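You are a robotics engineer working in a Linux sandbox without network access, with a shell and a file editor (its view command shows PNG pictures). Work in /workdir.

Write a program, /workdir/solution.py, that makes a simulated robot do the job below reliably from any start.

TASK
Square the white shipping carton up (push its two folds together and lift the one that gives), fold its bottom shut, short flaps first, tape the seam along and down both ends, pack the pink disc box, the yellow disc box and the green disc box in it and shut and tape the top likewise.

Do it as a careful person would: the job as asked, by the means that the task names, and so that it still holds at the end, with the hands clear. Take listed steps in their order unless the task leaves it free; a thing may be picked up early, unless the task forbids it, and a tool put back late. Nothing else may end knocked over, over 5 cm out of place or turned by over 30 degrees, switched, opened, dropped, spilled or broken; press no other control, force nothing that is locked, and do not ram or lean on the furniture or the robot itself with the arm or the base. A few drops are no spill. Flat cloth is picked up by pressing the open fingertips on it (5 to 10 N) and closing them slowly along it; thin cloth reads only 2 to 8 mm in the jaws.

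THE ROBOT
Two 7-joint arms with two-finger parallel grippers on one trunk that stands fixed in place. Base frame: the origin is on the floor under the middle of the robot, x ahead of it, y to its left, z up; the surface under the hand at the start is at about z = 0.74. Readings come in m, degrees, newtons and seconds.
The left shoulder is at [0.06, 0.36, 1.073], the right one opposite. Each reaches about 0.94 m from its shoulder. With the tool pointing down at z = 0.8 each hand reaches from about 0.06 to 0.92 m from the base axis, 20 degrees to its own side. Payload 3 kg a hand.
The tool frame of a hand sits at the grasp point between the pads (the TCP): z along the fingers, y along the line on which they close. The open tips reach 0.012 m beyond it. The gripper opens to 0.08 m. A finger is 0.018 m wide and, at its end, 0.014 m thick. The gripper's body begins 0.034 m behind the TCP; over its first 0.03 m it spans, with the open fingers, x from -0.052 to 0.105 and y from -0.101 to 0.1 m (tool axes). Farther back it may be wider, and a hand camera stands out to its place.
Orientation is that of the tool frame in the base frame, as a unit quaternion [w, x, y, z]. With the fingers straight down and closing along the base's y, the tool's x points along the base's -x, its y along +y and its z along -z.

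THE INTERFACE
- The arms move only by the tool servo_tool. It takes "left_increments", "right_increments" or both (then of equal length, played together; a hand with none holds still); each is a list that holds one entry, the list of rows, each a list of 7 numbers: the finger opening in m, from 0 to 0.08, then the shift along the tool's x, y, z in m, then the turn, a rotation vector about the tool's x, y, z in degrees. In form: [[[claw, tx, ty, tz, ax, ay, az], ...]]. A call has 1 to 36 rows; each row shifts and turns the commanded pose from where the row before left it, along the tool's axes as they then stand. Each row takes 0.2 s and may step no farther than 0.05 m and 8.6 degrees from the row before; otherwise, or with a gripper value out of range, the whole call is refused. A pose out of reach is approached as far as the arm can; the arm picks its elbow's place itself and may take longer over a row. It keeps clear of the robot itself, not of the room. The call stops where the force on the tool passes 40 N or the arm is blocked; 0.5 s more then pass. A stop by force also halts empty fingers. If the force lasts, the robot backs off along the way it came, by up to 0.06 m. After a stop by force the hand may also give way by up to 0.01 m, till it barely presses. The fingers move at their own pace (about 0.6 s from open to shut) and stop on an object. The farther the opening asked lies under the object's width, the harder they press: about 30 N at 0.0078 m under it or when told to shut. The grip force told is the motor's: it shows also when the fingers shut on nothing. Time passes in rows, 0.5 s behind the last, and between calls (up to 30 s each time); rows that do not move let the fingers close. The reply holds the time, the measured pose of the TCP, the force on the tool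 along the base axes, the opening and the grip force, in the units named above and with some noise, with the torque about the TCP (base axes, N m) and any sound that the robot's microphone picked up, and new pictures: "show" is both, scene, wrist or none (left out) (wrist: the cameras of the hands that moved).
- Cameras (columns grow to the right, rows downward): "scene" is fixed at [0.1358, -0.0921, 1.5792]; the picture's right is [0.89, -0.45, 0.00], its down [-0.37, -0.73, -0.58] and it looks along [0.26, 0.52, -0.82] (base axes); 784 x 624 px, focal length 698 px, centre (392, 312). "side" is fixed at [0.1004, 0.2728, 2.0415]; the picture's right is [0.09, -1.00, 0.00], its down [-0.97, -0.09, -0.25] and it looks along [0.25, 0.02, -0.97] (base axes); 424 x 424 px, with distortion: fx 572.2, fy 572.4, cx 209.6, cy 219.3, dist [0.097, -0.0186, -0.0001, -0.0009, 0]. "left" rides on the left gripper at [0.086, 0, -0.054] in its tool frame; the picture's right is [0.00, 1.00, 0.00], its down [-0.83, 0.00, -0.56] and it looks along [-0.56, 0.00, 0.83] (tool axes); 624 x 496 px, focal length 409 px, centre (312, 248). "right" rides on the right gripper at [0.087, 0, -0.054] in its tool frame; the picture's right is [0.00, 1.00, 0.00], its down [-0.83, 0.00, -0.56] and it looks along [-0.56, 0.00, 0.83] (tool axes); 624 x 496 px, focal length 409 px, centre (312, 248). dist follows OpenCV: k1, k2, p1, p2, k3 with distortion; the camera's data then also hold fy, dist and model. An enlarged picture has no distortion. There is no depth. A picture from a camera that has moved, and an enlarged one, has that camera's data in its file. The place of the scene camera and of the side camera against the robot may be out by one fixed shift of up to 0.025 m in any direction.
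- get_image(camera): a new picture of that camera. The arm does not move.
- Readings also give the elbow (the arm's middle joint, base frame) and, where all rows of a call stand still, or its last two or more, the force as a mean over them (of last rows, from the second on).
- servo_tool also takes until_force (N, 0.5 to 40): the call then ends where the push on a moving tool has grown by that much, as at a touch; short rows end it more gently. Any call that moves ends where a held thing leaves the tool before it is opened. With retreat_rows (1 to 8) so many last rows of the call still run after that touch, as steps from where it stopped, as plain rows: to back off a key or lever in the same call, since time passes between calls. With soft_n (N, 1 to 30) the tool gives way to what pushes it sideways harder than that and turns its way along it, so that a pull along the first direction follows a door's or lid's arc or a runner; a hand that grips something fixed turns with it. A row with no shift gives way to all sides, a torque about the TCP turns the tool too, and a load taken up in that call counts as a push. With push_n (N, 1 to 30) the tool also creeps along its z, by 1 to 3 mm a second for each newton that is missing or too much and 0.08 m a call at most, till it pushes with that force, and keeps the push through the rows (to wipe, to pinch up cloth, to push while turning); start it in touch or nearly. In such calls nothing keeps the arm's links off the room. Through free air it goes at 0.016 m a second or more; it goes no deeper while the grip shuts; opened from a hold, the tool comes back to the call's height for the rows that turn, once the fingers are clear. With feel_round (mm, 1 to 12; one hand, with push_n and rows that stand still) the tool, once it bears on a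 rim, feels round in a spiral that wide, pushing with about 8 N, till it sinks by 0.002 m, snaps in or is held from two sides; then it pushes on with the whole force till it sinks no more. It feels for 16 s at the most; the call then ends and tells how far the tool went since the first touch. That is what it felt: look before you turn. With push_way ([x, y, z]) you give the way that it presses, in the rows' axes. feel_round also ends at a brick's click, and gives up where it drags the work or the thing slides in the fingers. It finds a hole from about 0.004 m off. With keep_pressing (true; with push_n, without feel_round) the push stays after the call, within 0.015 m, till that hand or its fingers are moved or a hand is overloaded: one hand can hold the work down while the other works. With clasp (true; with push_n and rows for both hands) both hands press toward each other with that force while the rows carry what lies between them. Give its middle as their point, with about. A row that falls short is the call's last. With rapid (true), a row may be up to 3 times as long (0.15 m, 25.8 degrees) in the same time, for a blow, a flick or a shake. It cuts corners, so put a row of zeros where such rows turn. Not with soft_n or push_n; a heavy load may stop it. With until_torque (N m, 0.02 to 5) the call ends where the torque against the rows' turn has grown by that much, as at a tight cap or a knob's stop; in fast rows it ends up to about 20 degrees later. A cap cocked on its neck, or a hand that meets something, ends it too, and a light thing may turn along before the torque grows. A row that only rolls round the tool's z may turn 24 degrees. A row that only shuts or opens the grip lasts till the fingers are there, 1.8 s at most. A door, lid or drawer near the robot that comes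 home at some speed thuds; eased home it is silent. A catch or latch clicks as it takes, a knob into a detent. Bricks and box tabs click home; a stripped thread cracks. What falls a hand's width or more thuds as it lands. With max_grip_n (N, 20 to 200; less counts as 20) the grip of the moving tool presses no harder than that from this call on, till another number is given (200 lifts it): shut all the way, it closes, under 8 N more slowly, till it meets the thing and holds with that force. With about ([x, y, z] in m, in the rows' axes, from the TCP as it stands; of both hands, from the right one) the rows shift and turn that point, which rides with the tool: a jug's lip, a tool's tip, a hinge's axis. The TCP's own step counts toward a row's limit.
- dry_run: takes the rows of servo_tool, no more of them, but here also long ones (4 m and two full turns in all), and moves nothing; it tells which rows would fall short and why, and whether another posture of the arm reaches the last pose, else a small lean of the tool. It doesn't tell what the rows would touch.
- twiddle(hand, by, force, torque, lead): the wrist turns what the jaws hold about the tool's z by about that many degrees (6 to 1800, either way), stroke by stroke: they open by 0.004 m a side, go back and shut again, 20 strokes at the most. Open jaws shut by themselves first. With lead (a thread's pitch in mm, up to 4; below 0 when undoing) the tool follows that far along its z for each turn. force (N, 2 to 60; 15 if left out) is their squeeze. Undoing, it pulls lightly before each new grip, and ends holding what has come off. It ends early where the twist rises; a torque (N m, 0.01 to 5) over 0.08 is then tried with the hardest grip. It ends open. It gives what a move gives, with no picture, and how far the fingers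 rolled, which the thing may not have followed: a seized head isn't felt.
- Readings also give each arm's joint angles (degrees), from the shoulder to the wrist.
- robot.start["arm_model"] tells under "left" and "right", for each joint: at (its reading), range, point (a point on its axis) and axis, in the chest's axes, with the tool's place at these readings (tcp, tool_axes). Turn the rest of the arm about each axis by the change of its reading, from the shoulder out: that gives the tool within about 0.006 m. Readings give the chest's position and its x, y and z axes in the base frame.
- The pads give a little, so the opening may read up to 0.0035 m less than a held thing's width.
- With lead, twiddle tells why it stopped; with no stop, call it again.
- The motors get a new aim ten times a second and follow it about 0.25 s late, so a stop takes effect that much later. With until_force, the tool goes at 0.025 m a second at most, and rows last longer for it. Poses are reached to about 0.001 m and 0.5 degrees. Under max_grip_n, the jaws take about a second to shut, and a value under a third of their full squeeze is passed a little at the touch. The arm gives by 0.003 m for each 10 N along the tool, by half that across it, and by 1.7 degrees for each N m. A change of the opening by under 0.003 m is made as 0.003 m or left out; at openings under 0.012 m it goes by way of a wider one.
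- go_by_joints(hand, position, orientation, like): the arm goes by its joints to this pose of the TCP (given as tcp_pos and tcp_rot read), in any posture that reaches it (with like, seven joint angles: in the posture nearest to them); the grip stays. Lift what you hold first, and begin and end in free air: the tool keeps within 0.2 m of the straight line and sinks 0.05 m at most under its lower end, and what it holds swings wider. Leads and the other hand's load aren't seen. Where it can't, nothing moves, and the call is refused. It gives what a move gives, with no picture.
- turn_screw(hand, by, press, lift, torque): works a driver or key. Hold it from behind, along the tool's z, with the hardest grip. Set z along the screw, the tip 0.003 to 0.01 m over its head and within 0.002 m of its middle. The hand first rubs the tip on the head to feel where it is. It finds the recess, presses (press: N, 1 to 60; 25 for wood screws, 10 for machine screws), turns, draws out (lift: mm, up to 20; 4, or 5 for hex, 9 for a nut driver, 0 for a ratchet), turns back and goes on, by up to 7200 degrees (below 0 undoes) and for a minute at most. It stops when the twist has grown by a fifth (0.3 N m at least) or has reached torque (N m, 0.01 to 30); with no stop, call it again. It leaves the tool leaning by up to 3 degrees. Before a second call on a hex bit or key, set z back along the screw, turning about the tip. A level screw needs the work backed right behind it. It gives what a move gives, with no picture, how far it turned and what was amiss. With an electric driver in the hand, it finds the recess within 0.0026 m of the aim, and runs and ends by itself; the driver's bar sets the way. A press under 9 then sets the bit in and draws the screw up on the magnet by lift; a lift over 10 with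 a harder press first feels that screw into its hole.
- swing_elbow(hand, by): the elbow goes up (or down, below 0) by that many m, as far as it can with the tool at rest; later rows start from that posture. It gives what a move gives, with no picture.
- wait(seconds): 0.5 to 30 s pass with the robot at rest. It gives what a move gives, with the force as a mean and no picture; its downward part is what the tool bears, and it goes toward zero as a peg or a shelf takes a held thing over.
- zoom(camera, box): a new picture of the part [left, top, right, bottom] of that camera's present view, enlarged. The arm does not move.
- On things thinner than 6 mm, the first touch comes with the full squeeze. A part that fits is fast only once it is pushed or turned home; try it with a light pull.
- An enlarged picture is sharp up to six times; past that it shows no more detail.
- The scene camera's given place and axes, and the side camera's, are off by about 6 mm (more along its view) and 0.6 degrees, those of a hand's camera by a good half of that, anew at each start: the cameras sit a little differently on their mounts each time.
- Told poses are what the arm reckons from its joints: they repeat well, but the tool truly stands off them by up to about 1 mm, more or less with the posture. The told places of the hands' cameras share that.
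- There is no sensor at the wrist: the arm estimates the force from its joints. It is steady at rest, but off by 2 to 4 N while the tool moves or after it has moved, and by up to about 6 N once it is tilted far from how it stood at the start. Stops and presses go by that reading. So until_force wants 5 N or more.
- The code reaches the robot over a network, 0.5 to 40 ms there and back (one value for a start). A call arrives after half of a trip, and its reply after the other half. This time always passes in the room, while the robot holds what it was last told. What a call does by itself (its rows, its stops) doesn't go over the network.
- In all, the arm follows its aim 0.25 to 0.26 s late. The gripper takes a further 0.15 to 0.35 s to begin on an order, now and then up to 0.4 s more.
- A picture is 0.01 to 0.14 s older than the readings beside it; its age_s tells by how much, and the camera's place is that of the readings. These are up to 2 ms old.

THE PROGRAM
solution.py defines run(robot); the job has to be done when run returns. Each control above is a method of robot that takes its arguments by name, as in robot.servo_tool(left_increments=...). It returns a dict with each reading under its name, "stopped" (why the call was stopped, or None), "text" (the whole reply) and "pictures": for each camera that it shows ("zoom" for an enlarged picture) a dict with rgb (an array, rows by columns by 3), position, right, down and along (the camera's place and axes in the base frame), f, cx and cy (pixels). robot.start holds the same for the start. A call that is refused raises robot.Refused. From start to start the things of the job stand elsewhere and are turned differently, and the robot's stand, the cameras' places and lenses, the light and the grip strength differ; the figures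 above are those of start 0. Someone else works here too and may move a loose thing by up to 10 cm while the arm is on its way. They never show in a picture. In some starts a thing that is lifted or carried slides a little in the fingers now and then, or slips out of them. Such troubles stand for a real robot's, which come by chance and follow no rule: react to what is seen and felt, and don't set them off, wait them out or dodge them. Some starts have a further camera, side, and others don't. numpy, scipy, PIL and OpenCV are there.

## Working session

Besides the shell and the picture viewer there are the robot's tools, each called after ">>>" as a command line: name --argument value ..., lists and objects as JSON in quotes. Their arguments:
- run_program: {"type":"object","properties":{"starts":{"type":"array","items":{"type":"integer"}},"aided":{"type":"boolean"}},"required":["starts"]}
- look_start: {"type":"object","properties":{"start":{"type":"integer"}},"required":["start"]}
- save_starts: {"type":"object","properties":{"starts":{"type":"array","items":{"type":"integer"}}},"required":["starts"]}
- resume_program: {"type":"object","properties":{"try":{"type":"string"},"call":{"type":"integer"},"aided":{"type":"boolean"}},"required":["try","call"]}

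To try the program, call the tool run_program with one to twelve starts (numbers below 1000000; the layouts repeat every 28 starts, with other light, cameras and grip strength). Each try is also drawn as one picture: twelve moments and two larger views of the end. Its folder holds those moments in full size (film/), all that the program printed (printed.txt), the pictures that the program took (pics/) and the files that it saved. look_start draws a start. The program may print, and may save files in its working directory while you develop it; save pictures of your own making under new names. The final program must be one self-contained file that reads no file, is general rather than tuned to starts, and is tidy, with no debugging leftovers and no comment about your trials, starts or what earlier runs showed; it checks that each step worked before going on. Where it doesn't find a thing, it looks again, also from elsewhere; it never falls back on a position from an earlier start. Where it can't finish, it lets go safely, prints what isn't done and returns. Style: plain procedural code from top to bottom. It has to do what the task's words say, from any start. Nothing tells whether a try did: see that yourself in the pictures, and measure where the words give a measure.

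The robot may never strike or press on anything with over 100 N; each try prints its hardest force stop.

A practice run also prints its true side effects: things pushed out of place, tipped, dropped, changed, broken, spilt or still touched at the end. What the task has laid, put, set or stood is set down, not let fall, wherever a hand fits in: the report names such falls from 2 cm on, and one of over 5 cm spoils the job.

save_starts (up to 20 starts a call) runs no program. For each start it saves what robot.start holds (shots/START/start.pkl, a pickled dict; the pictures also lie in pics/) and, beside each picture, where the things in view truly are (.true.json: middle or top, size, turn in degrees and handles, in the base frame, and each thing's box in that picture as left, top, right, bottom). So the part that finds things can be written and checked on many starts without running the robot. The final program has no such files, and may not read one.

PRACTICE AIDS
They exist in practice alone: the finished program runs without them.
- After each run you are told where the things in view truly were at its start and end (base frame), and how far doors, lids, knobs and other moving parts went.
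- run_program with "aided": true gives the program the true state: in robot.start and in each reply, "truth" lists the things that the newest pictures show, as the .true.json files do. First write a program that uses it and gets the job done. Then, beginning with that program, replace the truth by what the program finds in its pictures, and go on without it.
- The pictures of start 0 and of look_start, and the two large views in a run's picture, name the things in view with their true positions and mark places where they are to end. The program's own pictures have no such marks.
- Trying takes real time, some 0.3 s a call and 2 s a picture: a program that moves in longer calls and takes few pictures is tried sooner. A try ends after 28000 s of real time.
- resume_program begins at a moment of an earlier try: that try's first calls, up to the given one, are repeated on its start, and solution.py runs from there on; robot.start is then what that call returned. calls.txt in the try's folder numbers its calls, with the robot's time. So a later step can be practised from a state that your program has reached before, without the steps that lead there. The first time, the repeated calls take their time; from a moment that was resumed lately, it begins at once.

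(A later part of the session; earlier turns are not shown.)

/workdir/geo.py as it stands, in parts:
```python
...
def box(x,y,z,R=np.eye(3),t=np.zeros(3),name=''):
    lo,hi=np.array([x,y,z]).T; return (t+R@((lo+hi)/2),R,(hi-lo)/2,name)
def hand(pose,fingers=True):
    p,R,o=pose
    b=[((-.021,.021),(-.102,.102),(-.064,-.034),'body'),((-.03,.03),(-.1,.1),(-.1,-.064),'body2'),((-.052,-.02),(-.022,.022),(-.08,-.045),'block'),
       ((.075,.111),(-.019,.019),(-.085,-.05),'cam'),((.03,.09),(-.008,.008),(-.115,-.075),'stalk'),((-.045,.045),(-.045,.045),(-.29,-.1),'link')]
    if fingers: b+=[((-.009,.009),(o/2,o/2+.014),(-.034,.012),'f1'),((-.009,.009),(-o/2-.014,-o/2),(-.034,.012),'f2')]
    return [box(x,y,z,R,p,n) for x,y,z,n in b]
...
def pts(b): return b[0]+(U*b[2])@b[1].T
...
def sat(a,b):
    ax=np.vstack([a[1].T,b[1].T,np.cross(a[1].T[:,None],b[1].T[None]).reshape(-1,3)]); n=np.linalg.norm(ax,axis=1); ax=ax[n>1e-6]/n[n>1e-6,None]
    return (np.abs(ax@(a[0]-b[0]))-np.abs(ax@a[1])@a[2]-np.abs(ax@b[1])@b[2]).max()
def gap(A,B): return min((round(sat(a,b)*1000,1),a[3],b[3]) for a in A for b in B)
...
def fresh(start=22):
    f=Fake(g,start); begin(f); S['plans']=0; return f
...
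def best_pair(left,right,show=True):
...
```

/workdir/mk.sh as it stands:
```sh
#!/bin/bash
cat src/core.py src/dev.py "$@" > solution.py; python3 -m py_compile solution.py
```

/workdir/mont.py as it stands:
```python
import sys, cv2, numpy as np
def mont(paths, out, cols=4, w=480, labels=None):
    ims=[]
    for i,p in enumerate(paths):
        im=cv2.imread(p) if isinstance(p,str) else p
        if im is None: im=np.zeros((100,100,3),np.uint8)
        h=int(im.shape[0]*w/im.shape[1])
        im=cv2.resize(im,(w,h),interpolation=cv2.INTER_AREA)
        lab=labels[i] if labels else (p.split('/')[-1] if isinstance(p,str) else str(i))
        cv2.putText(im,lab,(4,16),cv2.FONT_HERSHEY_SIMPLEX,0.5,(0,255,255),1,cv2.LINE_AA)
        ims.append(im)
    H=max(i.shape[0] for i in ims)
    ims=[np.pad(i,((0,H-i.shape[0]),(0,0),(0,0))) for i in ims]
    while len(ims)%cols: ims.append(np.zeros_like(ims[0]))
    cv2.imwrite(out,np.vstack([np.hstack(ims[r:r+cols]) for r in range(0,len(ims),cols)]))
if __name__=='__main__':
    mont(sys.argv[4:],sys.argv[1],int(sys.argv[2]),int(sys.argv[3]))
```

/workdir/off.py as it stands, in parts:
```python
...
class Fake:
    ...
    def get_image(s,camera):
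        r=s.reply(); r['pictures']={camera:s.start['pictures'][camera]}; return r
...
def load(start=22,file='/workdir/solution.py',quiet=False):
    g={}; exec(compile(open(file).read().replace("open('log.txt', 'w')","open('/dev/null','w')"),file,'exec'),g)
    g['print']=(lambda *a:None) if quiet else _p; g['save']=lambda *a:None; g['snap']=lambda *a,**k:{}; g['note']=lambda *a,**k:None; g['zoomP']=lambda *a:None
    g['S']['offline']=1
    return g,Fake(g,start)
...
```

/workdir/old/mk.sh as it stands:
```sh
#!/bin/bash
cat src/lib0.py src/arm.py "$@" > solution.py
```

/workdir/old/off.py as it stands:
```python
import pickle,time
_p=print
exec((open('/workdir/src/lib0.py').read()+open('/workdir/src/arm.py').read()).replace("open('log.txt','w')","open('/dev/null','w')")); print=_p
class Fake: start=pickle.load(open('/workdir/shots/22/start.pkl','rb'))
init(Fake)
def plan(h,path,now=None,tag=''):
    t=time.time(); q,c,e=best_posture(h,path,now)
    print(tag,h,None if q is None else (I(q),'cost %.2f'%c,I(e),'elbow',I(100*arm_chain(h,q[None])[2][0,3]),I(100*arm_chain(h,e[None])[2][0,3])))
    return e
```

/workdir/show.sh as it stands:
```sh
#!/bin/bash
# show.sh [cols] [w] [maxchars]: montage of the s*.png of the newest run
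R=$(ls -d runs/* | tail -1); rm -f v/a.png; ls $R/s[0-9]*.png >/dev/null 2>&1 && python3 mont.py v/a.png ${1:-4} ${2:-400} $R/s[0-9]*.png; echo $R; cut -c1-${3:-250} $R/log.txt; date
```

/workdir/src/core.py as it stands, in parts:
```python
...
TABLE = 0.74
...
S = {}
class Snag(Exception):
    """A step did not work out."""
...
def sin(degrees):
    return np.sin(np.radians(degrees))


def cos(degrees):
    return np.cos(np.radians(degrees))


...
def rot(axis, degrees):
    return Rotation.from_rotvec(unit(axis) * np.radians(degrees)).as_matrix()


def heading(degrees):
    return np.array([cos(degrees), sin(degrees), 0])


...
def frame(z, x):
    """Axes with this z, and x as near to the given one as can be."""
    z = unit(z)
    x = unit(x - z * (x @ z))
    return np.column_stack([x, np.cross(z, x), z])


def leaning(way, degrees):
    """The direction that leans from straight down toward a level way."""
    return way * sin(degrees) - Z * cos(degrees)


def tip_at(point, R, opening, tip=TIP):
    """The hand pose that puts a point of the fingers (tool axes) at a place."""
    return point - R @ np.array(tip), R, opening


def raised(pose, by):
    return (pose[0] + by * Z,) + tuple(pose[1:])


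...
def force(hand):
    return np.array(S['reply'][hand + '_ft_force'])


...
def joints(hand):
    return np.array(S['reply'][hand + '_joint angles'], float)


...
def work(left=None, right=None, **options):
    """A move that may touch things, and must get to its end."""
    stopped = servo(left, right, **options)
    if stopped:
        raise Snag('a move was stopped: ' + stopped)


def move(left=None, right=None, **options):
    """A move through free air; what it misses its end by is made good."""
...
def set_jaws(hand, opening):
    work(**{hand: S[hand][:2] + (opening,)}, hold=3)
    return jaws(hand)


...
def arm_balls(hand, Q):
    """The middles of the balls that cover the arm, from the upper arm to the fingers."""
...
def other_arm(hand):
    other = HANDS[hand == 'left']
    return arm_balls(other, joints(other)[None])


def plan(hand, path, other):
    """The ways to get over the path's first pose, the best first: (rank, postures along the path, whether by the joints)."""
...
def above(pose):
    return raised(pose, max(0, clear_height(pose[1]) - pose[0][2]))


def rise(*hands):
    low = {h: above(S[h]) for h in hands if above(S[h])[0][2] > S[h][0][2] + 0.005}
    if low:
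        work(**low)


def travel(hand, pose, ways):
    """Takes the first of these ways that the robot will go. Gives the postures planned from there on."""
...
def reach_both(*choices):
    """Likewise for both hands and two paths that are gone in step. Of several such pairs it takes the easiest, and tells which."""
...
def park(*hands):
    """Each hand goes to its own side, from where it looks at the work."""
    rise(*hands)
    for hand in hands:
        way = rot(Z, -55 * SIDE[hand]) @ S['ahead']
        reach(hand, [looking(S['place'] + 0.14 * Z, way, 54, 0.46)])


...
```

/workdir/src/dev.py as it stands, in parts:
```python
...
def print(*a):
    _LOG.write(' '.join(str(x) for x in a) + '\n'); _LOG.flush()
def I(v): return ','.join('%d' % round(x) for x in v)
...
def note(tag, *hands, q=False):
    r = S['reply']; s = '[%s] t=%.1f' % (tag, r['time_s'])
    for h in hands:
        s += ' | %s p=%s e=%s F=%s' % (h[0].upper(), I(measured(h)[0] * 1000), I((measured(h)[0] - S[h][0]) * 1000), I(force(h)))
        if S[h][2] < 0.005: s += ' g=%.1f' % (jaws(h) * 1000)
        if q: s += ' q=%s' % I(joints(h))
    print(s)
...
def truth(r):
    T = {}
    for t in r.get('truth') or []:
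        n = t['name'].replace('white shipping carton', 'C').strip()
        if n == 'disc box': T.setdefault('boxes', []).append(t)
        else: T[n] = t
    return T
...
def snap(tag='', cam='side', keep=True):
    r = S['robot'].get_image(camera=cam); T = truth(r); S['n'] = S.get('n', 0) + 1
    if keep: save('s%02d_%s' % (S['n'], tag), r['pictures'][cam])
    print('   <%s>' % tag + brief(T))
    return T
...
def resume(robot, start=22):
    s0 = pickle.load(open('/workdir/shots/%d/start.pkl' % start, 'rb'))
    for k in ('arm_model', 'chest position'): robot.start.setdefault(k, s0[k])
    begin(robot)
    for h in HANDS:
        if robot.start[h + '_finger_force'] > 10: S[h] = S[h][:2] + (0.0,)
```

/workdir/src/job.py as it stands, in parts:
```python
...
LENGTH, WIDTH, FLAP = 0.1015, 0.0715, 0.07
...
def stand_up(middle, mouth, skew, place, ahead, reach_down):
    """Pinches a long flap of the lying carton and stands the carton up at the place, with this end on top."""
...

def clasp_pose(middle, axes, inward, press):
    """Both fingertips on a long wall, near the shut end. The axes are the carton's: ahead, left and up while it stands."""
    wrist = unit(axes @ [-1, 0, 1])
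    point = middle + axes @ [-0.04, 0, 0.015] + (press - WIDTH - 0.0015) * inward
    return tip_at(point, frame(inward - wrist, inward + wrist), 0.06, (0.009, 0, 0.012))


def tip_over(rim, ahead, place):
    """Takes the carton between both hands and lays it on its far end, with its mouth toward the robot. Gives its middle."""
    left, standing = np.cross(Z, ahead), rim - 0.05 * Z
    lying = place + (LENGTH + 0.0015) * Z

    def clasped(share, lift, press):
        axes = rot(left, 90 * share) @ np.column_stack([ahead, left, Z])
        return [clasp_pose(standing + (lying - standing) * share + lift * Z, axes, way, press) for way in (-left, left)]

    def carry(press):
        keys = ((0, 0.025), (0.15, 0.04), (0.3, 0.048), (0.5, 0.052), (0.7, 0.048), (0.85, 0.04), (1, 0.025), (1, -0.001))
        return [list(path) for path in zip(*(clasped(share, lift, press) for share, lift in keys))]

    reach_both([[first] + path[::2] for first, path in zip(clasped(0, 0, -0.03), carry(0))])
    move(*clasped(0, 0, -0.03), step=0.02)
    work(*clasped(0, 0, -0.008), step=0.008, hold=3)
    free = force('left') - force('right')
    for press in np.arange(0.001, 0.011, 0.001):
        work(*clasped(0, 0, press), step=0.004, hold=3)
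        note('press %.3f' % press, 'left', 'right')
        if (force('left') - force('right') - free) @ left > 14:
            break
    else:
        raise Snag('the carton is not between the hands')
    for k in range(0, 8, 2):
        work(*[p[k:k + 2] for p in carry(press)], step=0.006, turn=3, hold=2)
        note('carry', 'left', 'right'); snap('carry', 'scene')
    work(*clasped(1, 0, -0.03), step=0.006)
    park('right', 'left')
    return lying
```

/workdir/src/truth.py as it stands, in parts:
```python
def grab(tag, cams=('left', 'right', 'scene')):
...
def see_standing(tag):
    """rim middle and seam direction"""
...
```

```bash
cd /workdir; ./show.sh 3 520
```

```text
runs/043_start22
start [ 1.   6.9 -2.4] [  1.5 -10.1  -1.5] 511,204,877 525,28,877 [0.555, 0.19, 0.861]
up [ 1.8  7.  -2. ] [  0.8 -10.   -1.5] 511,204,887 526,28,887 [0.555, 0.19, 0.86]
down [0.8 7.8 1. ] [  1.5 -10.1  -2. ] 511,204,878 526,28,878 [0.555, 0.19, 0.861]
squeeze [ 0.6 13.3  0.4] [  1.7 -15.2  -2.2] 510,204,877 526,28,877 [0.555, 0.19, 0.861]
up [ 0.7 12.5 -1.5] [  2.2 -15.   -2. ] 510,204,887 527,28,887 [0.555, 0.19, 0.86]
down [ 0.5 12.3  0.4] [  1.9 -15.   -1.5] 510,204,877 527,28,876 [0.555, 0.19, 0.861]
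squeeze [ 0.9 18.5 -0.7] [  2.4 -21.1  -1.2] 510,204,876 528,28,877 [0.554, 0.19, 0.861]
up [-0.4 18.8 -3.4] [  2.4 -20.9  -0.6] 510,203,887 528,28,886 [0.554, 0.19, 0.861]
down [-0.5 18.5  0.4] [  2.6 -21.1  -0.2] 510,203,877 528,28,876 [0.554, 0.19, 0.861]
squeeze [-0.8 23.3  0.2] [  3.2 -26.5  -0.1] 510,203,876 528,28,876 [0.553, 0.19, 0.862]
up [-0.8 22.2 -2. ] [  3.  -26.4  -0.7] 510,203,886 528,28,886 [0.553, 0.19, 0.862]
later [-0.8 22.3 -2.1] [  2.9 -26.4  -0.7] 510,203,886 528,28,886 [0.553, 0.19, 0.862]
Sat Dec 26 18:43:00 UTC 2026
```

View /workdir/v/a.png

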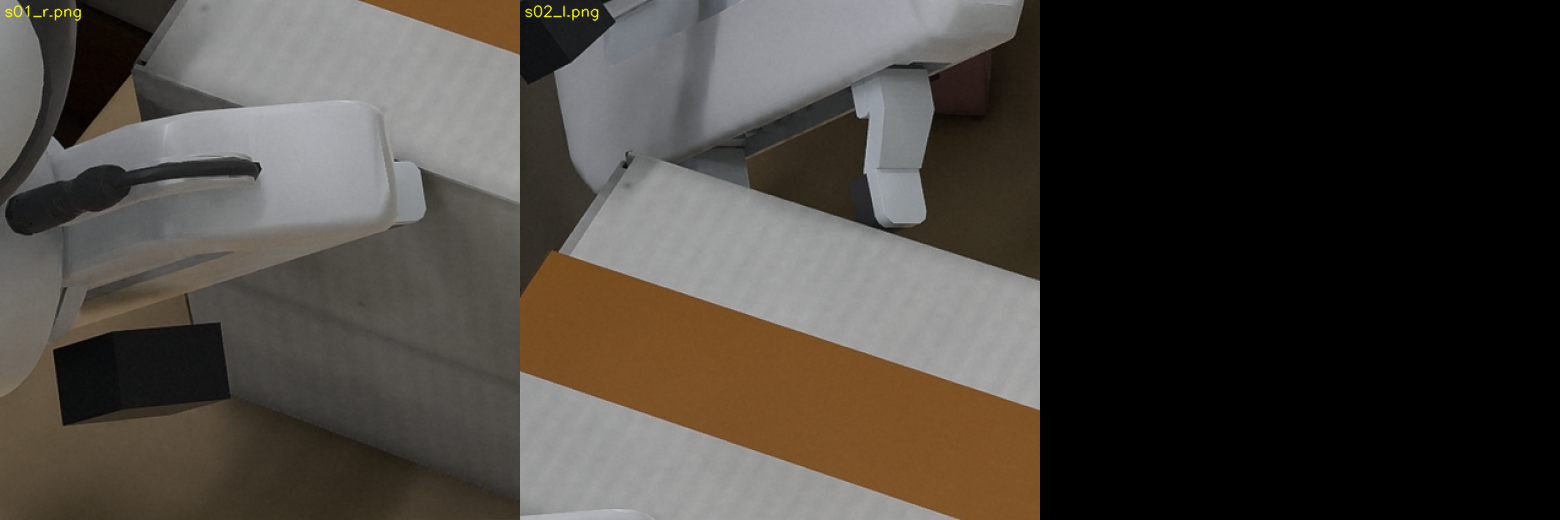

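```bash
cd /workdir; cat > src/x1.py <<'EOF'
def run(robot):
    resume(robot); S['plans']=2; S['watch']=('C',); S['quiet']=1
    S['place']=np.array([0.56,0.12,TABLE])
    rim,ahead=see_standing('taped'); left=np.cross(Z,ahead)
    def C():
        T=truth(robot.get_image(camera='side')); return I(np.array(T['C inside']['top'])*1000) if 'C inside' in T else I(np.array(T['C']['centre'])*1000)
    def pose(inward,e,opening,press,kind):
        pt=rim-0.03*Z+(press-WIDTH-0.0015)*inward
        if kind=='edge': return tip_at(pt,frame(inward*cos(e)-Z*sin(e),inward*sin(e)+Z*cos(e)),opening,(0.009,0,0.012))
        if kind=='pad':
            R=frame(-inward*sin(e)-Z*cos(e),ahead); s=-np.sign(R[:,1]@inward)
            return tip_at(pt+0.015*Z,R,opening,(0,s*opening/2,0.012))
    for kind,e,opening in (('edge',45,0.06),('edge',45,0.0),('edge',25,0.06),('edge',10,0.06)):
        P=lambda press,up=0:[raised(pose(w,e,opening,press,kind),up) for w in (-left,left)]
        try:
            if 'in' not in S: reach_both([[p] for p in P(-0.03)]); S['in']=1
            move(*P(-0.03),step=0.02,turn=4); work(*P(-0.008),hold=3); f0=force('left')-force('right')
            work(*P(0.006),step=0.004,hold=3); f=force('left')-force('right')-f0; c0=C()
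            work(*P(0.006,0.012),step=0.004,hold=3); print(kind,e,opening,'squeeze',I(f/2),c0,'->',C())
            work(*P(0.006,0),step=0.004); work(*P(-0.03),step=0.01)
        except Snag as x: print(kind,e,x); break
EOF
./mk.sh src/job.py src/truth.py src/x1.py
```

```text
(no output)
```

>>> resume_program --try "040_start22" --call 137 --aided true

```text
start 22: the program ran to its end; ended at 415 s after 38 calls; force stops 0; side effects: none; picture: runs/044_start22/film.png
truly, at the start (base frame, m): white shipping carton middle [0.57, 0.19, 0.741], turned -90.0 degrees; disc box middle [0.439, 0.422, 0.778], turned 115.0 degrees; white shipping carton inside top [0.525, 0.19, 0.813], turned -90.0 degrees; disc box middle [0.542, 0.429, 0.778], turned 42.0 degrees; disc box middle [0.754, 0.37, 0.778], turned 150.0 degrees; white shipping carton back bottom flap middle [0.485, 0.05, 0.75], turned to 0.0 degrees (shut 90.0, open 0.0); white shipping carton right bottom flap middle [0.488, 0.02, 0.744], turned to -0.0 degrees (shut 90.0, open 0.0); white shipping carton back wall middle [0.57, 0.05, 0.75], turned to 178.0 degrees (shut 90.0, open 0.0); white shipping carton right wall middle [0.57, 0.02, 0.744], turned to 2.0 degrees (shut 90.0, open 0.0); white shipping carton back top flap middle [0.655, 0.05, 0.75], turned to 0.0 degrees (shut 90.0, open 0.0); white shipping carton right top flap middle [0.652, 0.02, 0.744], turned to -0.0 degrees (shut 90.0, open 0.0); red tape gun middle [0.589, -0.186, 0.769], turned 10.0 degrees; white shipping carton front bottom flap middle [0.485, 0.19, 0.741], turned to 0.0 degrees (shut 90.0, open 0.0); white shipping carton left bottom flap middle [0.488, 0.22, 0.747], turned to 0.0 degrees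 (shut 90.0, open 0.0); white shipping carton left wall middle [0.57, 0.22, 0.747], turned to 2.0 degrees (shut 90.0, open 0.0); white shipping carton front top flap middle [0.655, 0.19, 0.741], turned to 0.0 degrees (shut 90.0, open 0.0)
truly, at the end (base frame, m): white shipping carton middle [0.555, 0.19, 0.86], turned -176.0 degrees; disc box middle [0.439, 0.422, 0.778], turned 115.0 degrees; white shipping carton inside top [0.561, 0.119, 0.905], turned -176.0 degrees; disc box middle [0.542, 0.429, 0.778], turned 42.0 degrees; disc box middle [0.754, 0.37, 0.778], turned 150.0 degrees; white shipping carton back wall middle [0.565, 0.047, 0.86], turned to 90.7 degrees (shut 90.0, open 0.0); white shipping carton front bottom flap middle [0.558, 0.155, 0.91], turned to 90.2 degrees (shut 90.0, open 0.0); white shipping carton back bottom flap middle [0.562, 0.083, 0.91], turned to 90.0 degrees (shut 90.0, open 0.0); white shipping carton back top flap middle [0.565, 0.048, 0.775], turned to 1.8 degrees (shut 90.0, open 0.0); white shipping carton front top flap middle [0.555, 0.189, 0.775], turned to 1.0 degrees (shut 90.0, open 0.0); white shipping carton right bottom flap middle [0.494, 0.113, 0.907], turned to 89.9 degrees (shut 90.0, open 0.0); white shipping carton left bottom flap middle [0.626, 0.124, 0.907], turned to 89.9 degrees (shut 90.0, open 0.0); white shipping carton right wall middle [0.459, 0.111, 0.86], turned to 89.3 degrees (shut 90.0, open 0.0); white shipping carton left wall middle [0.661, 0.126, 0.86], turned to 89.3 degrees (shut 90.0, open 0.0); white shipping carton right top flap middle [0.459, 0.111, 0.778], turned to 0.2 degrees (shut 90.0, open 0.0); white shipping carton left top flap middle [0.661, 0.126, 0.778], turned to 0.0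 degrees (shut 90.0, open 0.0)
truly, parts that move: white shipping carton back bottom flap turns from 90 (shut) to 0 (open) degrees: 0 at the start, 0 to 90.1 on the way, 90 at the end; white shipping carton right bottom flap turns from 90 (shut) to 0 (open) degrees: -0 at the start, -0 to 90 on the way, 89.9 at the end; white shipping carton back wall turns from 90 (shut) to 0 (open) degrees: 178 at the start, 90.7 to 178 on the way, 90.7 at the end; white shipping carton right wall turns from 90 (shut) to 0 (open) degrees: 2 at the start, 2 to 89.3 on the way, 89.3 at the end; white shipping carton back top flap turns from 90 (shut) to 0 (open) degrees: 0 at the start, 0 to 1.8 on the way, 1.8 at the end; white shipping carton right top flap turns from 90 (shut) to 0 (open) degrees: -0 at the start, -0 to 0.2 on the way, 0.2 at the end; white shipping carton front bottom flap turns from 90 (shut) to 0 (open) degrees: 0 at the start, 0 to 90.3 on the way, 90.2 at the end; white shipping carton left bottom flap turns from 90 (shut) to 0 (open) degrees: 0 at the start, 0 to 90 on the way, 89.9 at the end
```

```bash
cd /workdir; ./show.sh 3 520
```

```text
runs/044_start22
   <taped> fbf=90 rbf=90 bbf=90 lbf=90 rw=89 | C 554,191,860 yaw -175 tilt 90
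edge 45 0.06 squeeze 0,12,0 561,119,905 -> 561,119,905
edge 45 0.0 squeeze -1,11,0 561,119,905 -> 561,119,905
edge 25 0.06 squeeze -1,13,0 561,119,905 -> 560,119,905
     !! t=407.1 the left forearm leant on something, up to 12 N
     !! t=408.5 the left forearm leant on something, up to 13 N
edge 10 0.06 squeeze -1,13,-2 562,119,905 -> 562,119,916
     !! t=414.6 the left forearm leant on something, up to 11 N
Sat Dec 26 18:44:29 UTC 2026
```

```bash
cd /workdir; cat > t1.py <<'EOF'
from geo import *
f=fresh(); S['place']=np.array([0.56,0.12,TABLE]); park('right','left')
def clasp(c,ahead,e,w0,cam):
    left=np.cross(Z,ahead); out=[]
    for inward in (-left,left):
        path=[]
        for a in (0,22,45,68,90):
            axes=rot(left,a)@np.column_stack([ahead,left,Z])
            w=axes@[-cos(w0),0,sin(w0)]
            mid=np.array([c[0],c[1],TABLE+0.12*cos(a)+0.103*sin(a)])
            p=mid+axes@[-0.072,0,0.015]-inward*0.073
            R=frame(inward*cos(e)-w*sin(e),cam*np.cross(w,left))
            path.append(tip_at(p,R,0.08,(0,-0.04*np.sign(R[:,1]@w),0.012)))
        out.append(path)
    return out
for c in ((0.45,0.12),(0.57,0.12)):
  for e in (30,38):
    for w0 in (20,32,45):
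      for cam in (1,-1):
        L,Rr=clasp(c,X,e,w0,cam)
        W=[box((-.103,.103),(-.073,.073),(0,.1715),np.eye(3),np.array([*c,TABLE]),'C')]
        low=lambda pose:min(pts(b)[:,2].min() for b in hand(pose,False))
        H=hand(L[0]); 
        print(c,e,w0,cam,'rank %.1f'%best_pair(L,Rr,False),'gap',sorted((round(sat(b,W[0])*1000),b[3]) for b in H)[:3],'hh',gap(H,hand(Rr[0]))[0],'low %.3f %.3f'%(low(L[0]),low(L[-1])),I(L[0][1][:,0]*10))
EOF
python3 t1.py
```

```text
(0.45, 0.12) 30 20 1 rank 99.0 gap [(0, 'f1'), (25, 'body'), (31, 'f2')] hh 45.0 low 0.788 0.879 -3,0,-9
(0.45, 0.12) 30 20 -1 rank 99.0 gap [(0, 'f2'), (25, 'body'), (31, 'f1')] hh 45.0 low 0.841 0.879 3,0,9
(0.45, 0.12) 30 32 1 rank 99.0 gap [(0, 'f1'), (23, 'body'), (24, 'f2')] hh 45.0 low 0.807 0.878 -5,0,-8
(0.45, 0.12) 30 32 -1 rank 99.0 gap [(0, 'f2'), (23, 'body'), (24, 'f1')] hh 45.0 low 0.841 0.878 5,0,8
(0.45, 0.12) 30 45 1 rank 99.0 gap [(0, 'f1'), (22, 'body'), (22, 'f2')] hh 45.0 low 0.831 0.878 -7,0,-7
(0.45, 0.12) 30 45 -1 rank 99.0 gap [(0, 'f2'), (22, 'body'), (22, 'f1')] hh 45.0 low 0.838 0.871 7,0,7
(0.45, 0.12) 38 20 1 rank 99.0 gap [(0, 'f1'), (20, 'body'), (25, 'f2')] hh 23.8 low 0.789 0.889 -3,0,-9
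(0.45, 0.12) 38 20 -1 rank 99.0 gap [(0, 'f2'), (20, 'body'), (25, 'f1')] hh 23.8 low 0.843 0.889 3,0,9
(0.45, 0.12) 38 32 1 rank 99.0 gap [(0, 'f1'), (18, 'body'), (18, 'f2')] hh 23.8 low 0.810 0.886 -5,0,-8
(0.45, 0.12) 38 32 -1 rank 99.0 gap [(0, 'f2'), (18, 'body'), (18, 'f1')] hh 23.8 low 0.846 0.886 5,0,8
(0.45, 0.12) 38 45 1 rank 99.0 gap [(0, 'f1'), (15, 'f2'), (17, 'body')] hh 23.8 low 0.835 0.886 -7,0,-7
(0.45, 0.12) 38 45 -1 rank 99.0 gap [(0, 'f2'), (15, 'f1'), (17, 'body')] hh 23.8 low 0.846 0.875 7,0,7
(0.57, 0.12) 30 20 1 rank 2.1 gap [(0, 'f1'), (25, 'body'), (31, 'f2')] hh 45.0 low 0.788 0.879 -3,0,-9
(0.57, 0.12) 30 20 -1 rank 99.0 gap [(0, 'f2'), (25, 'body'), (31, 'f1')] hh 45.0 low 0.841 0.879 3,0,9
(0.57, 0.12) 30 32 1 rank 1.6 gap [(0, 'f1'), (23, 'body'), (24, 'f2')] hh 45.0 low 0.807 0.878 -5,0,-8
(0.57, 0.12) 30 32 -1 rank 99.0 gap [(0, 'f2'), (23, 'body'), (24, 'f1')] hh 45.0 low 0.841 0.878 5,0,8
(0.57, 0.12) 30 45 1 rank 0.9 gap [(0, 'f1'), (22, 'body'), (22, 'f2')] hh 45.0 low 0.831 0.878 -7,0,-7
(0.57, 0.12) 30 45 -1 rank 99.0 gap [(0, 'f2'), (22, 'body'), (22, 'f1')] hh 45.0 low 0.838 0.871 7,0,7
(0.57, 0.12) 38 20 1 rank 99.0 gap [(0, 'f1'), (20, 'body'), (25, 'f2')] hh 23.8 low 0.789 0.889 -3,0,-9
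(0.57, 0.12) 38 20 -1 rank 99.0 gap [(0, 'f2'), (20, 'body'), (25, 'f1')] hh 23.8 low 0.843 0.889 3,0,9
(0.57, 0.12) 38 32 1 rank 99.0 gap [(0, 'f1'), (18, 'body'), (18, 'f2')] hh 23.8 low 0.810 0.886 -5,0,-8
(0.57, 0.12) 38 32 -1 rank 99.0 gap [(0, 'f2'), (18, 'body'), (18, 'f1')] hh 23.8 low 0.846 0.886 5,0,8
(0.57, 0.12) 38 45 1 rank 1.5 gap [(0, 'f1'), (15, 'f2'), (17, 'body')] hh 23.8 low 0.835 0.886 -7,0,-7
(0.57, 0.12) 38 45 -1 rank 99.0 gap [(0, 'f2'), (15, 'f1'), (17, 'body')] hh 23.8 low 0.846 0.875 7,0,7
```

```bash
cd /workdir; cat > t1.py <<'EOF'
from geo import *
f=fresh(); S['place']=np.array([0.56,0.12,TABLE]); park('right','left')
def clasp(c,ahead,e,w0,cam,dx):
    left=np.cross(Z,ahead); out=[]
    for inward,cm in zip((-left,left),cam):
        path=[]
        for a in (0,22,45,68,90):
            axes=rot(left,a)@np.column_stack([ahead,left,Z])
            w=axes@[-cos(w0),0,sin(w0)]
            mid=np.array([c[0],c[1],TABLE+0.12*cos(a)+0.103*sin(a)])
            p=mid+axes@[dx,0,0.024]-inward*0.073
            R=frame(inward*cos(e)-w*sin(e),cm*np.cross(w,left))
            path.append(tip_at(p,R,0.08,(0,-0.04*np.sign(R[:,1]@w),0.012)))
        out.append(path)
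    return out
far=arm_balls('left',joints('left')[None])+[0,5,0]
for c in ((0.45,0.12),(0.57,0.12)):
  for e in (30,38):
    for w0 in (40,50):
      s=''
      for cam in (1,-1):
        L,Rr=clasp(c,X,e,w0,(cam,cam),-0.02)
        s+=' cam%d L %.1f R %.1f'%(cam,(plan('left',L,far)+[[99]])[0][0],(plan('right',Rr,far)+[[99]])[0][0])
      L,Rr=clasp(c,X,e,w0,(1,1),-0.02)
      W=[box((-.103,.103),(-.073,.073),(0,.1715),np.eye(3),np.array([*c,TABLE]),'C')]
      low=lambda pose:min(pts(b)[:,2].min() for b in hand(pose,False))
      print(c,e,w0,s,sorted((round(sat(b,W[0])*1000),b[3]) for b in hand(L[0]))[:3],'low %.3f %.3f'%(low(L[0]),low(L[-1])))
best_pair(*clasp((0.45,0.12),X,35,45,(1,1),-0.02))
best_pair(*clasp((0.57,0.12),X,35,45,(1,1),-0.02))
EOF
python3 t1.py
```

```text
(0.45, 0.12) 30 40  cam1 L 1.3 R 1.1 cam-1 L 99.0 R 99.0 [(0, 'f1'), (10, 'body'), (10, 'f2')] low 0.831 0.826
(0.45, 0.12) 30 50  cam1 L 1.1 R 0.8 cam-1 L 99.0 R 99.0 [(0, 'f1'), (18, 'body'), (20, 'f2')] low 0.847 0.827
(0.45, 0.12) 38 40  cam1 L 1.4 R 99.0 cam-1 L 99.0 R 99.0 [(0, 'f1'), (3, 'body'), (6, 'f2')] low 0.834 0.834
(0.45, 0.12) 38 50  cam1 L 1.1 R 1.2 cam-1 L 99.0 R 99.0 [(0, 'f1'), (12, 'body'), (15, 'f2')] low 0.855 0.834
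(0.57, 0.12) 30 40  cam1 L 0.4 R 0.2 cam-1 L 99.0 R 99.0 [(0, 'f1'), (10, 'body'), (10, 'f2')] low 0.831 0.826
(0.57, 0.12) 30 50  cam1 L 0.4 R 0.0 cam-1 L 99.0 R 4.5 [(0, 'f1'), (18, 'body'), (20, 'f2')] low 0.847 0.827
(0.57, 0.12) 38 40  cam1 L 0.4 R 0.8 cam-1 L 99.0 R 99.0 [(0, 'f1'), (3, 'body'), (6, 'f2')] low 0.834 0.834
(0.57, 0.12) 38 50  cam1 L 0.4 R 0.6 cam-1 L 99.0 R 99.0 [(0, 'f1'), (12, 'body'), (15, 'f2')] low 0.855 0.834
ranks 1.3 1.3
  l 6,-51,8,165,86,50,-64          lim q4  8 wall el 58 low 358
  l 4,-9,8,167,119,55,-119         lim q4  6 wall el 80 low 177
  l 5,-15,7,161,94,51,-77          lim q4 12 wall el 76 low 240
  l 2,-8,6,151,73,59,-46           lim q4 22 wall el 75 low 259
  l 0,6,4,138,62,70,-25            lim q4 35 wall el 72 low 228
  l -1,24,3,125,57,80,-10          lim q4 49 wall el 67 low 156
  r 51,-16,5,136,125,10,-88        lim q4 37 wall hb 460 low 409 gap t15-hb 168
  r 41,9,8,142,158,38,-130         lim q5  6 wall hb 460 low 177 gap t15-hb 168
  r 37,5,11,137,125,28,-82         lim q4 36 wall hb 460 low 240 gap t15-hb 168
  r 32,7,9,133,94,37,-39           lim q4 40 wall hb 460 low 259 gap t15-hb 168
  r 28,17,6,124,80,53,-15          lim q4 49 wall hb 460 low 228 gap t15-hb 168
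  r 24,31,5,113,75,68,0            lim q4 61 wall hb 460 low 156 gap t15-hb 168
ranks 0.4 0.3
  l 9,-24,1,146,86,48,-73          lim q4 28 wall el 59 low 402
  l 9,7,0,147,112,53,-114          lim q4 26 wall el 84 low 177
  l 9,4,-1,141,88,51,-74           lim q4 33 wall el 81 low 240
  l 8,10,-2,129,69,61,-42          lim q4 44 wall el 80 low 259
  l 6,23,-4,114,60,76,-19          lim q4 59 wall el 81 low 228
  l 4,39,-4,98,58,89,-2            lim q2 59 wall el 79 low 156
  r 52,-4,-8,124,107,19,-77        lim q4 49 wall hb 460 low 406 gap t15-hb 168
  r 49,20,-10,127,141,39,-115      lim q5 23 wall hb 460 low 177 gap t15-hb 168
  r 44,17,-7,122,108,34,-69        lim q4 52 wall hb 460 low 240 gap t15-hb 168
  r 40,21,-9,114,84,47,-32         lim q4 59 wall hb 460 low 259 gap t15-hb 168
  r 35,32,-10,101,76,65,-9         lim q2 67 wall hb 460 low 228 gap t15-hb 168
  r 29,47,-9,86,75,80,9            lim q2 51 wall hb 460 low 156 gap t15-hb 168
```

```bash
cd /workdir; python3 - <<'EOF'
s=open('src/job.py').read()
i=s.index('def clasp_pose')
s=s[:i]+'''def clasp_pose(middle, axes, inward, press):
    """The edge of the lower pad on a long wall, as only the pads grip card; the upper finger is over the shut end.
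    The axes are the carton's: ahead, left and up while it stands."""
    wrist = axes @ [-cos(50), 0, sin(50)]
    R = frame(inward * cos(33) - wrist * sin(33), np.cross(wrist, axes[:, 1]))
    point = middle + axes @ [-0.015, 0, 0.022] + (press - WIDTH - 0.0015) * inward
    return tip_at(point, R, 0.08, (0, -0.04 * np.sign(R[:, 1] @ wrist), 0.012))


def tip_over(rim, ahead, place):
    """Takes the carton between both hands and lays it on its far end, with its mouth toward the robot. Gives its middle."""
    left, standing = np.cross(Z, ahead), rim - 0.05 * Z

    def clasped(tilt, lift, press):
        middle = standing + (place - standing) * tilt / 90
        middle[2] = TABLE + (0.05 + FLAP) * cos(tilt) + (LENGTH + 0.0015) * sin(tilt) + lift
        return [clasp_pose(middle, rot(left, tilt) @ np.column_stack([ahead, left, Z]), way, press) for way in (-left, left)]

    def carry(press):
        keys = [(tilt, 0.006) for tilt in range(0, 91, 10)] + [(90, -0.001)]
        return [list(path) for path in zip(*(clasped(tilt, lift, press) for tilt, lift in keys))]

    reach_both([[first] + path[::3] for first, path in zip(clasped(0, 0, -0.025), carry(0))])
    move(*clasped(0, 0, -0.025), step=0.02)
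    work(*clasped(0, 0, -0.008), step=0.008, hold=3)
    free = force('left') - force('right')
    for press in np.arange(0.002, 0.012, 0.0015):
        work(*clasped(0, 0, press), step=0.004, hold=3)
        note('press %.4f' % press, 'left', 'right')
        if (force('left') - force('right') - free) @ left > 22:
            break
    else:
        raise Snag('the carton is not between the hands')
    for k in range(0, 12, 3):
        work(*[p[k:k + 3] for p in carry(press)], step=0.006, turn=3, hold=2)
        note('carry', 'left', 'right'); snap('carry', 'side')
    work(*clasped(90, 0, -0.025), step=0.006)
    park('right', 'left')
    return place + (LENGTH + 0.0015) * Z
'''
open('src/job.py','w').write(s)
EOF
cat > src/x1.py <<'EOF'
def run(robot):
    resume(robot); S['plans']=2; S['watch']=('C',); S['quiet']=1
    S['place']=np.array([0.56,0.12,TABLE])
    rim,ahead=see_standing('taped')
    lying=tip_over(rim,ahead,S['place'])
    grab('lying'); snap('lying','scene')
    stand_up(lying,-ahead,0,S['place'],X,0.053)
    see_standing('upright'); snap('end','scene')
EOF
./mk.sh src/job.py src/truth.py src/x1.py
```

```text
(no output)
```

>>> resume_program --try "040_start22" --call 137 --aided true

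```text
start 22: the program ran to its end; ended at 440 s after 44 calls; force stops 0; side effects: none; picture: runs/045_start22/film.png
truly, at the start (base frame, m): white shipping carton middle [0.57, 0.19, 0.741], turned -90.0 degrees; disc box middle [0.439, 0.422, 0.778], turned 115.0 degrees; white shipping carton inside top [0.525, 0.19, 0.813], turned -90.0 degrees; disc box middle [0.542, 0.429, 0.778], turned 42.0 degrees; disc box middle [0.754, 0.37, 0.778], turned 150.0 degrees; white shipping carton back bottom flap middle [0.485, 0.05, 0.75], turned to 0.0 degrees (shut 90.0, open 0.0); white shipping carton right bottom flap middle [0.488, 0.02, 0.744], turned to -0.0 degrees (shut 90.0, open 0.0); white shipping carton back wall middle [0.57, 0.05, 0.75], turned to 178.0 degrees (shut 90.0, open 0.0); white shipping carton right wall middle [0.57, 0.02, 0.744], turned to 2.0 degrees (shut 90.0, open 0.0); white shipping carton back top flap middle [0.655, 0.05, 0.75], turned to 0.0 degrees (shut 90.0, open 0.0); white shipping carton right top flap middle [0.652, 0.02, 0.744], turned to -0.0 degrees (shut 90.0, open 0.0); red tape gun middle [0.589, -0.186, 0.769], turned 10.0 degrees; white shipping carton front bottom flap middle [0.485, 0.19, 0.741], turned to 0.0 degrees (shut 90.0, open 0.0); white shipping carton left bottom flap middle [0.488, 0.22, 0.747], turned to 0.0 degrees (shut 90.0, open 0.0); white shipping carton left wall middle [0.57, 0.22, 0.747], turned to 2.0 degrees (shut 90.0, open 0.0); white shipping carton front top flap middle [0.655, 0.19, 0.741], turned to 0.0 degrees (shut 90.0, open 0.0)
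truly, at the end (base frame, m): white shipping carton middle [0.559, 0.191, 0.791], turned 0.0 degrees; disc box middle [0.439, 0.422, 0.778], turned 115.0 degrees; disc box middle [0.542, 0.429, 0.778], turned 42.0 degrees; disc box middle [0.754, 0.37, 0.778], turned 150.0 degrees; white shipping carton front top flap middle [0.559, 0.191, 0.877], turned to 1.0 degrees (shut 90.0, open 0.0); white shipping carton back top flap middle [0.561, 0.048, 0.877], turned to 0.0 degrees (shut 90.0, open 0.0); white shipping carton left top flap middle [0.459, 0.12, 0.873], turned to 0.3 degrees (shut 90.0, open 0.0); white shipping carton right top flap middle [0.662, 0.12, 0.873], turned to 0.2 degrees (shut 90.0, open 0.0); white shipping carton back wall middle [0.561, 0.048, 0.792], turned to 90.7 degrees (shut 90.0, open 0.0); white shipping carton left wall middle [0.458, 0.12, 0.791], turned to 89.3 degrees (shut 90.0, open 0.0)
truly, parts that move: white shipping carton back bottom flap turns from 90 (shut) to 0 (open) degrees: 0 at the start, 0 to 90.1 on the way, 89.9 at the end; white shipping carton right bottom flap turns from 90 (shut) to 0 (open) degrees: -0 at the start, -0 to 90 on the way, 89.8 at the end; white shipping carton back wall turns from 90 (shut) to 0 (open) degrees: 178 at the start, 90.7 to 178 on the way, 90.7 at the end; white shipping carton right wall turns from 90 (shut) to 0 (open) degrees: 2 at the start, 2 to 89.3 on the way, 89.3 at the end; white shipping carton back top flap turns from 90 (shut) to 0 (open) degrees: 0 at the start, -1.9 to 1.1 on the way, 0 at the end; white shipping carton right top flap turns from 90 (shut) to 0 (open) degrees: -0 at the start, -0 to 0.2 on the way, 0.2 at the end; white shipping carton front bottom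 flap turns from 90 (shut) to 0 (open) degrees: 0 at the start, 0 to 90.3 on the way, 90.2 at the end; white shipping carton left bottom flap turns from 90 (shut) to 0 (open) degrees: 0 at the start, 0 to 90 on the way, 89.9 at the end
```

```bash
cd /workdir; ./show.sh 3 520
```

```text
runs/045_start22
   <taped> fbf=90 rbf=90 bbf=90 lbf=90 rw=89 | C 554,191,860 yaw -175 tilt 90
[press 0.0020] t=380.4 | L p=513,178,913 e=-1,2,0 F=1,3,-1 | R p=524,55,913 e=1,-2,0 F=1,-5,-2
[press 0.0035] t=381.7 | L p=513,177,912 e=-1,3,-1 F=2,5,-1 | R p=524,55,912 e=1,-3,0 F=1,-8,-1
[press 0.0050] t=383.1 | L p=513,177,913 e=-1,4,0 F=2,6,-2 | R p=525,55,912 e=1,-5,0 F=1,-10,-2
[press 0.0065] t=384.4 | L p=514,176,912 e=0,6,-1 F=1,10,-1 | R p=525,56,912 e=2,-6,-1 F=1,-12,-2
[press 0.0080] t=385.7 | L p=514,176,912 e=-1,7,-1 F=1,11,-1 | R p=526,56,912 e=2,-7,-1 F=1,-14,-1
[carry] t=388.6 | L p=535,178,958 e=0,6,0 F=1,11,-2 | R p=547,57,957 e=3,-7,-1 F=1,-16,-3
   <carry> bbf=90 fbf=90 rbf=90 rw=89 lbf=90 | C 556,190,895 yaw -175 tilt 90
[carry] t=392.0 | L p=570,181,967 e=0,7,0 F=2,12,0 | R p=582,60,966 e=4,-8,-1 F=0,-15,-2
   <carry> bbf=90 fbf=90 rbf=90 rw=89 lbf=90 | C 557,190,901 yaw -175 tilt 90
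[carry] t=395.5 | L p=601,184,917 e=0,8,-1 F=3,13,-2 | R p=613,63,917 e=4,-8,-1 F=1,-18,-2
   <carry> bbf=90 fbf=90 rbf=90 rw=89 lbf=90 | C 556,190,866 yaw -176 tilt 90
[carry] t=397.8 | L p=609,184,884 e=1,7,1 F=3,11,5 | R p=621,62,883 e=4,-9,1 F=2,-18,2
   <carry> bbf=90 fbf=90 rbf=90 rw=89 lbf=90 | C 556,189,843 yaw -71 tilt 90
   <lying> rw=89 rbf=90 fbf=90 bbf=90 | C 555,191,843 yaw -85 tilt 91
   <lying> rw=89 rbf=90 fbf=90 bbf=90 | C 555,191,843 yaw -85 tilt 91
     !! t=435.2 right hand out of reach, approached as far as the arm can: row 4 (row 4: the arm is stretched; short by 0.017 m and 0.0 degrees)
   <upright> lw=89 | C 559,191,791 yaw 0 tilt 90
   <end> lw=89 | C 559,191,791 yaw 0 tilt 90
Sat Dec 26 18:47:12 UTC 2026
```

View /workdir/v/a.png

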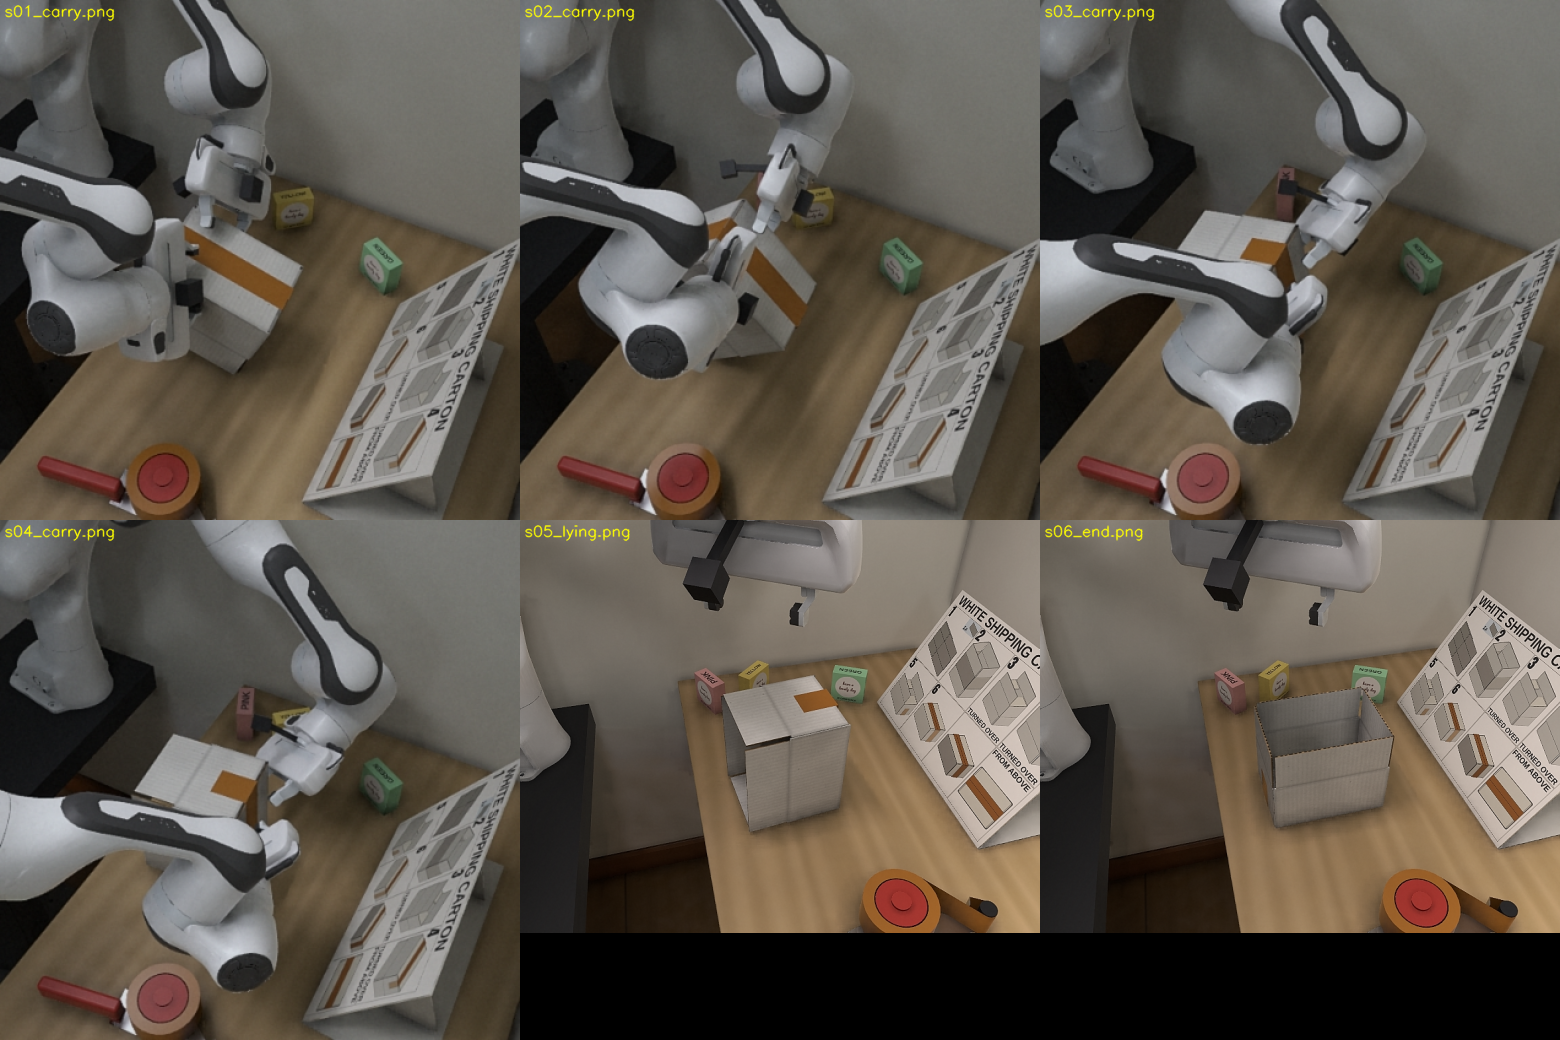

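```bash
cd /workdir; cat >> src/job.py <<'EOF'


SPREAD_WAY = [(-0.017, 0.052), (0, 0.051), (0.02, 0.045), (0.035, 0.031), (0.045, 0.01), (0.045, -0.014)]
BOX_HEIGHT, FLOOR = 0.076, 0.0062
BOX_SLOTS = [(1, 0.029), (1, -0.029), (-1, 0)]


def spread_long_flaps(rim, ahead):
    """Bends both long flaps outward, so that the hand can go down to the rim between them."""
    left = np.cross(Z, ahead)
    paths = [[tip_at(rim + (WIDTH + out) * way + height * Z, frame(leaning(-way, 15), way), 0.0) for out, height in SPREAD_WAY]
             for way in (left, -left)]
    reach_both([path[::5] for path in paths])
    move(*(raised(path[0], 0.03) for path in paths), step=0.02)
    work(*paths, step=0.006, hold=10)
    note('spread', 'left', 'right'); snap('spread')
    work(*([path[k] for k in (4, 3)] + [raised(path[3], 0.06)] for path in paths), step=0.01)
    park('right', 'left')


def pack_box(middle, along_box, rim, ahead, slot):
    """Takes a box by its faces, a little off its middle, and stands it in the carton with the hand's camera inside the flaps."""
    end, aside = slot
    axes = frame(-Z, -end * ahead)
    inside = rim + 0.036 * end * ahead + aside * np.cross(Z, ahead)
    inside[2] = TABLE + FLOOR + BOX_HEIGHT - 0.005
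    put = inside, axes, 0.0
    choices = []
    for way in (along_box, -along_box):
        grasp = np.array([*(middle + 0.012 * way)[:2], TABLE + BOX_HEIGHT - 0.005]), frame(-Z, way), 0.056
        path = [grasp, raised(grasp, 0.2), raised(put, 0.2), put]
        choices += [(ways[0][0], ways, grasp) for ways in [plan('left', path, other_arm('left'))] if ways]
    print('   ranks', [round(c[0], 1) for c in choices])
    rank, ways, grasp = min(choices, key=lambda choice: choice[0])
    rise('left')
    travel('left', above(grasp), ways)
    move(left=raised(grasp, 0.04))
    work(left=grasp, step=0.008)
    print('   grip', set_jaws('left', 0.0))
    work(left=raised(S['left'], 0.2), step=0.015)
    move(left=[raised(put, 0.2), raised(put, 0.11)], step=0.02, turn=6, hold=3)
    note('over', 'left', q=True)
    for z in (0.05, 0.03, 0.015, 0.005, 0.0):
        work(left=raised(put, z), step=0.008, hold=3); note('z %.3f' % z, 'left')
    snap('in')
    set_jaws('left', 0.037)
    work(left=raised(S['left'], 0.11), step=0.01)
EOF
cat > src/x1.py <<'EOF'
def run(robot):
    resume(robot); S['plans']=2; S['watch']=('C',); S['quiet']=0
    S['place']=np.array([0.56,0.12,TABLE])
    rim,ahead=see_standing('upright')
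    spread_long_flaps(rim,ahead)
    rim,ahead=see_standing('spread')
    for (x,y,yaw),slot in zip(((0.439,0.422,115),(0.542,0.429,42),(0.754,0.37,150)),BOX_SLOTS):
        pack_box(np.array([x,y,0.778]),heading(yaw),rim,ahead,slot)
    park('left'); S['watch']=('C','boxes')
    see_standing('packed'); snap('end','left')
EOF
./mk.sh src/job.py src/truth.py src/x1.py; tail -6 runs/045_start22/calls.txt; python3 -c "
import json,glob
for f in glob.glob('shots/22/pics/*scene.true.json'):
    for t in json.load(open(f))['things']:
        if 'box' in t['name']: print(t)"
```

```text
176 439.1 s servo_tool
177 440.0 s servo_tool
178 440.0 s get_image
179 440.0 s get_image
180 440.0 s get_image
181 440.0 s get_image
{'name': 'disc box', 'centre': [0.439, 0.422, 0.778], 'size': [0.076, 0.032, 0.076], 'yaw': 115.0, 'tilt': 0, 'foot_top_z': [0.74, 0.816], 'box': [263, 224, 312, 294]}
{'name': 'disc box', 'centre': [0.542, 0.429, 0.778], 'size': [0.076, 0.032, 0.076], 'yaw': 42.0, 'tilt': 0, 'foot_top_z': [0.74, 0.816], 'box': [329, 212, 376, 282]}
{'name': 'disc box', 'centre': [0.754, 0.37, 0.778], 'size': [0.076, 0.032, 0.076], 'yaw': 150.0, 'tilt': 0, 'foot_top_z': [0.74, 0.816], 'box': [468, 219, 524, 278]}
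```

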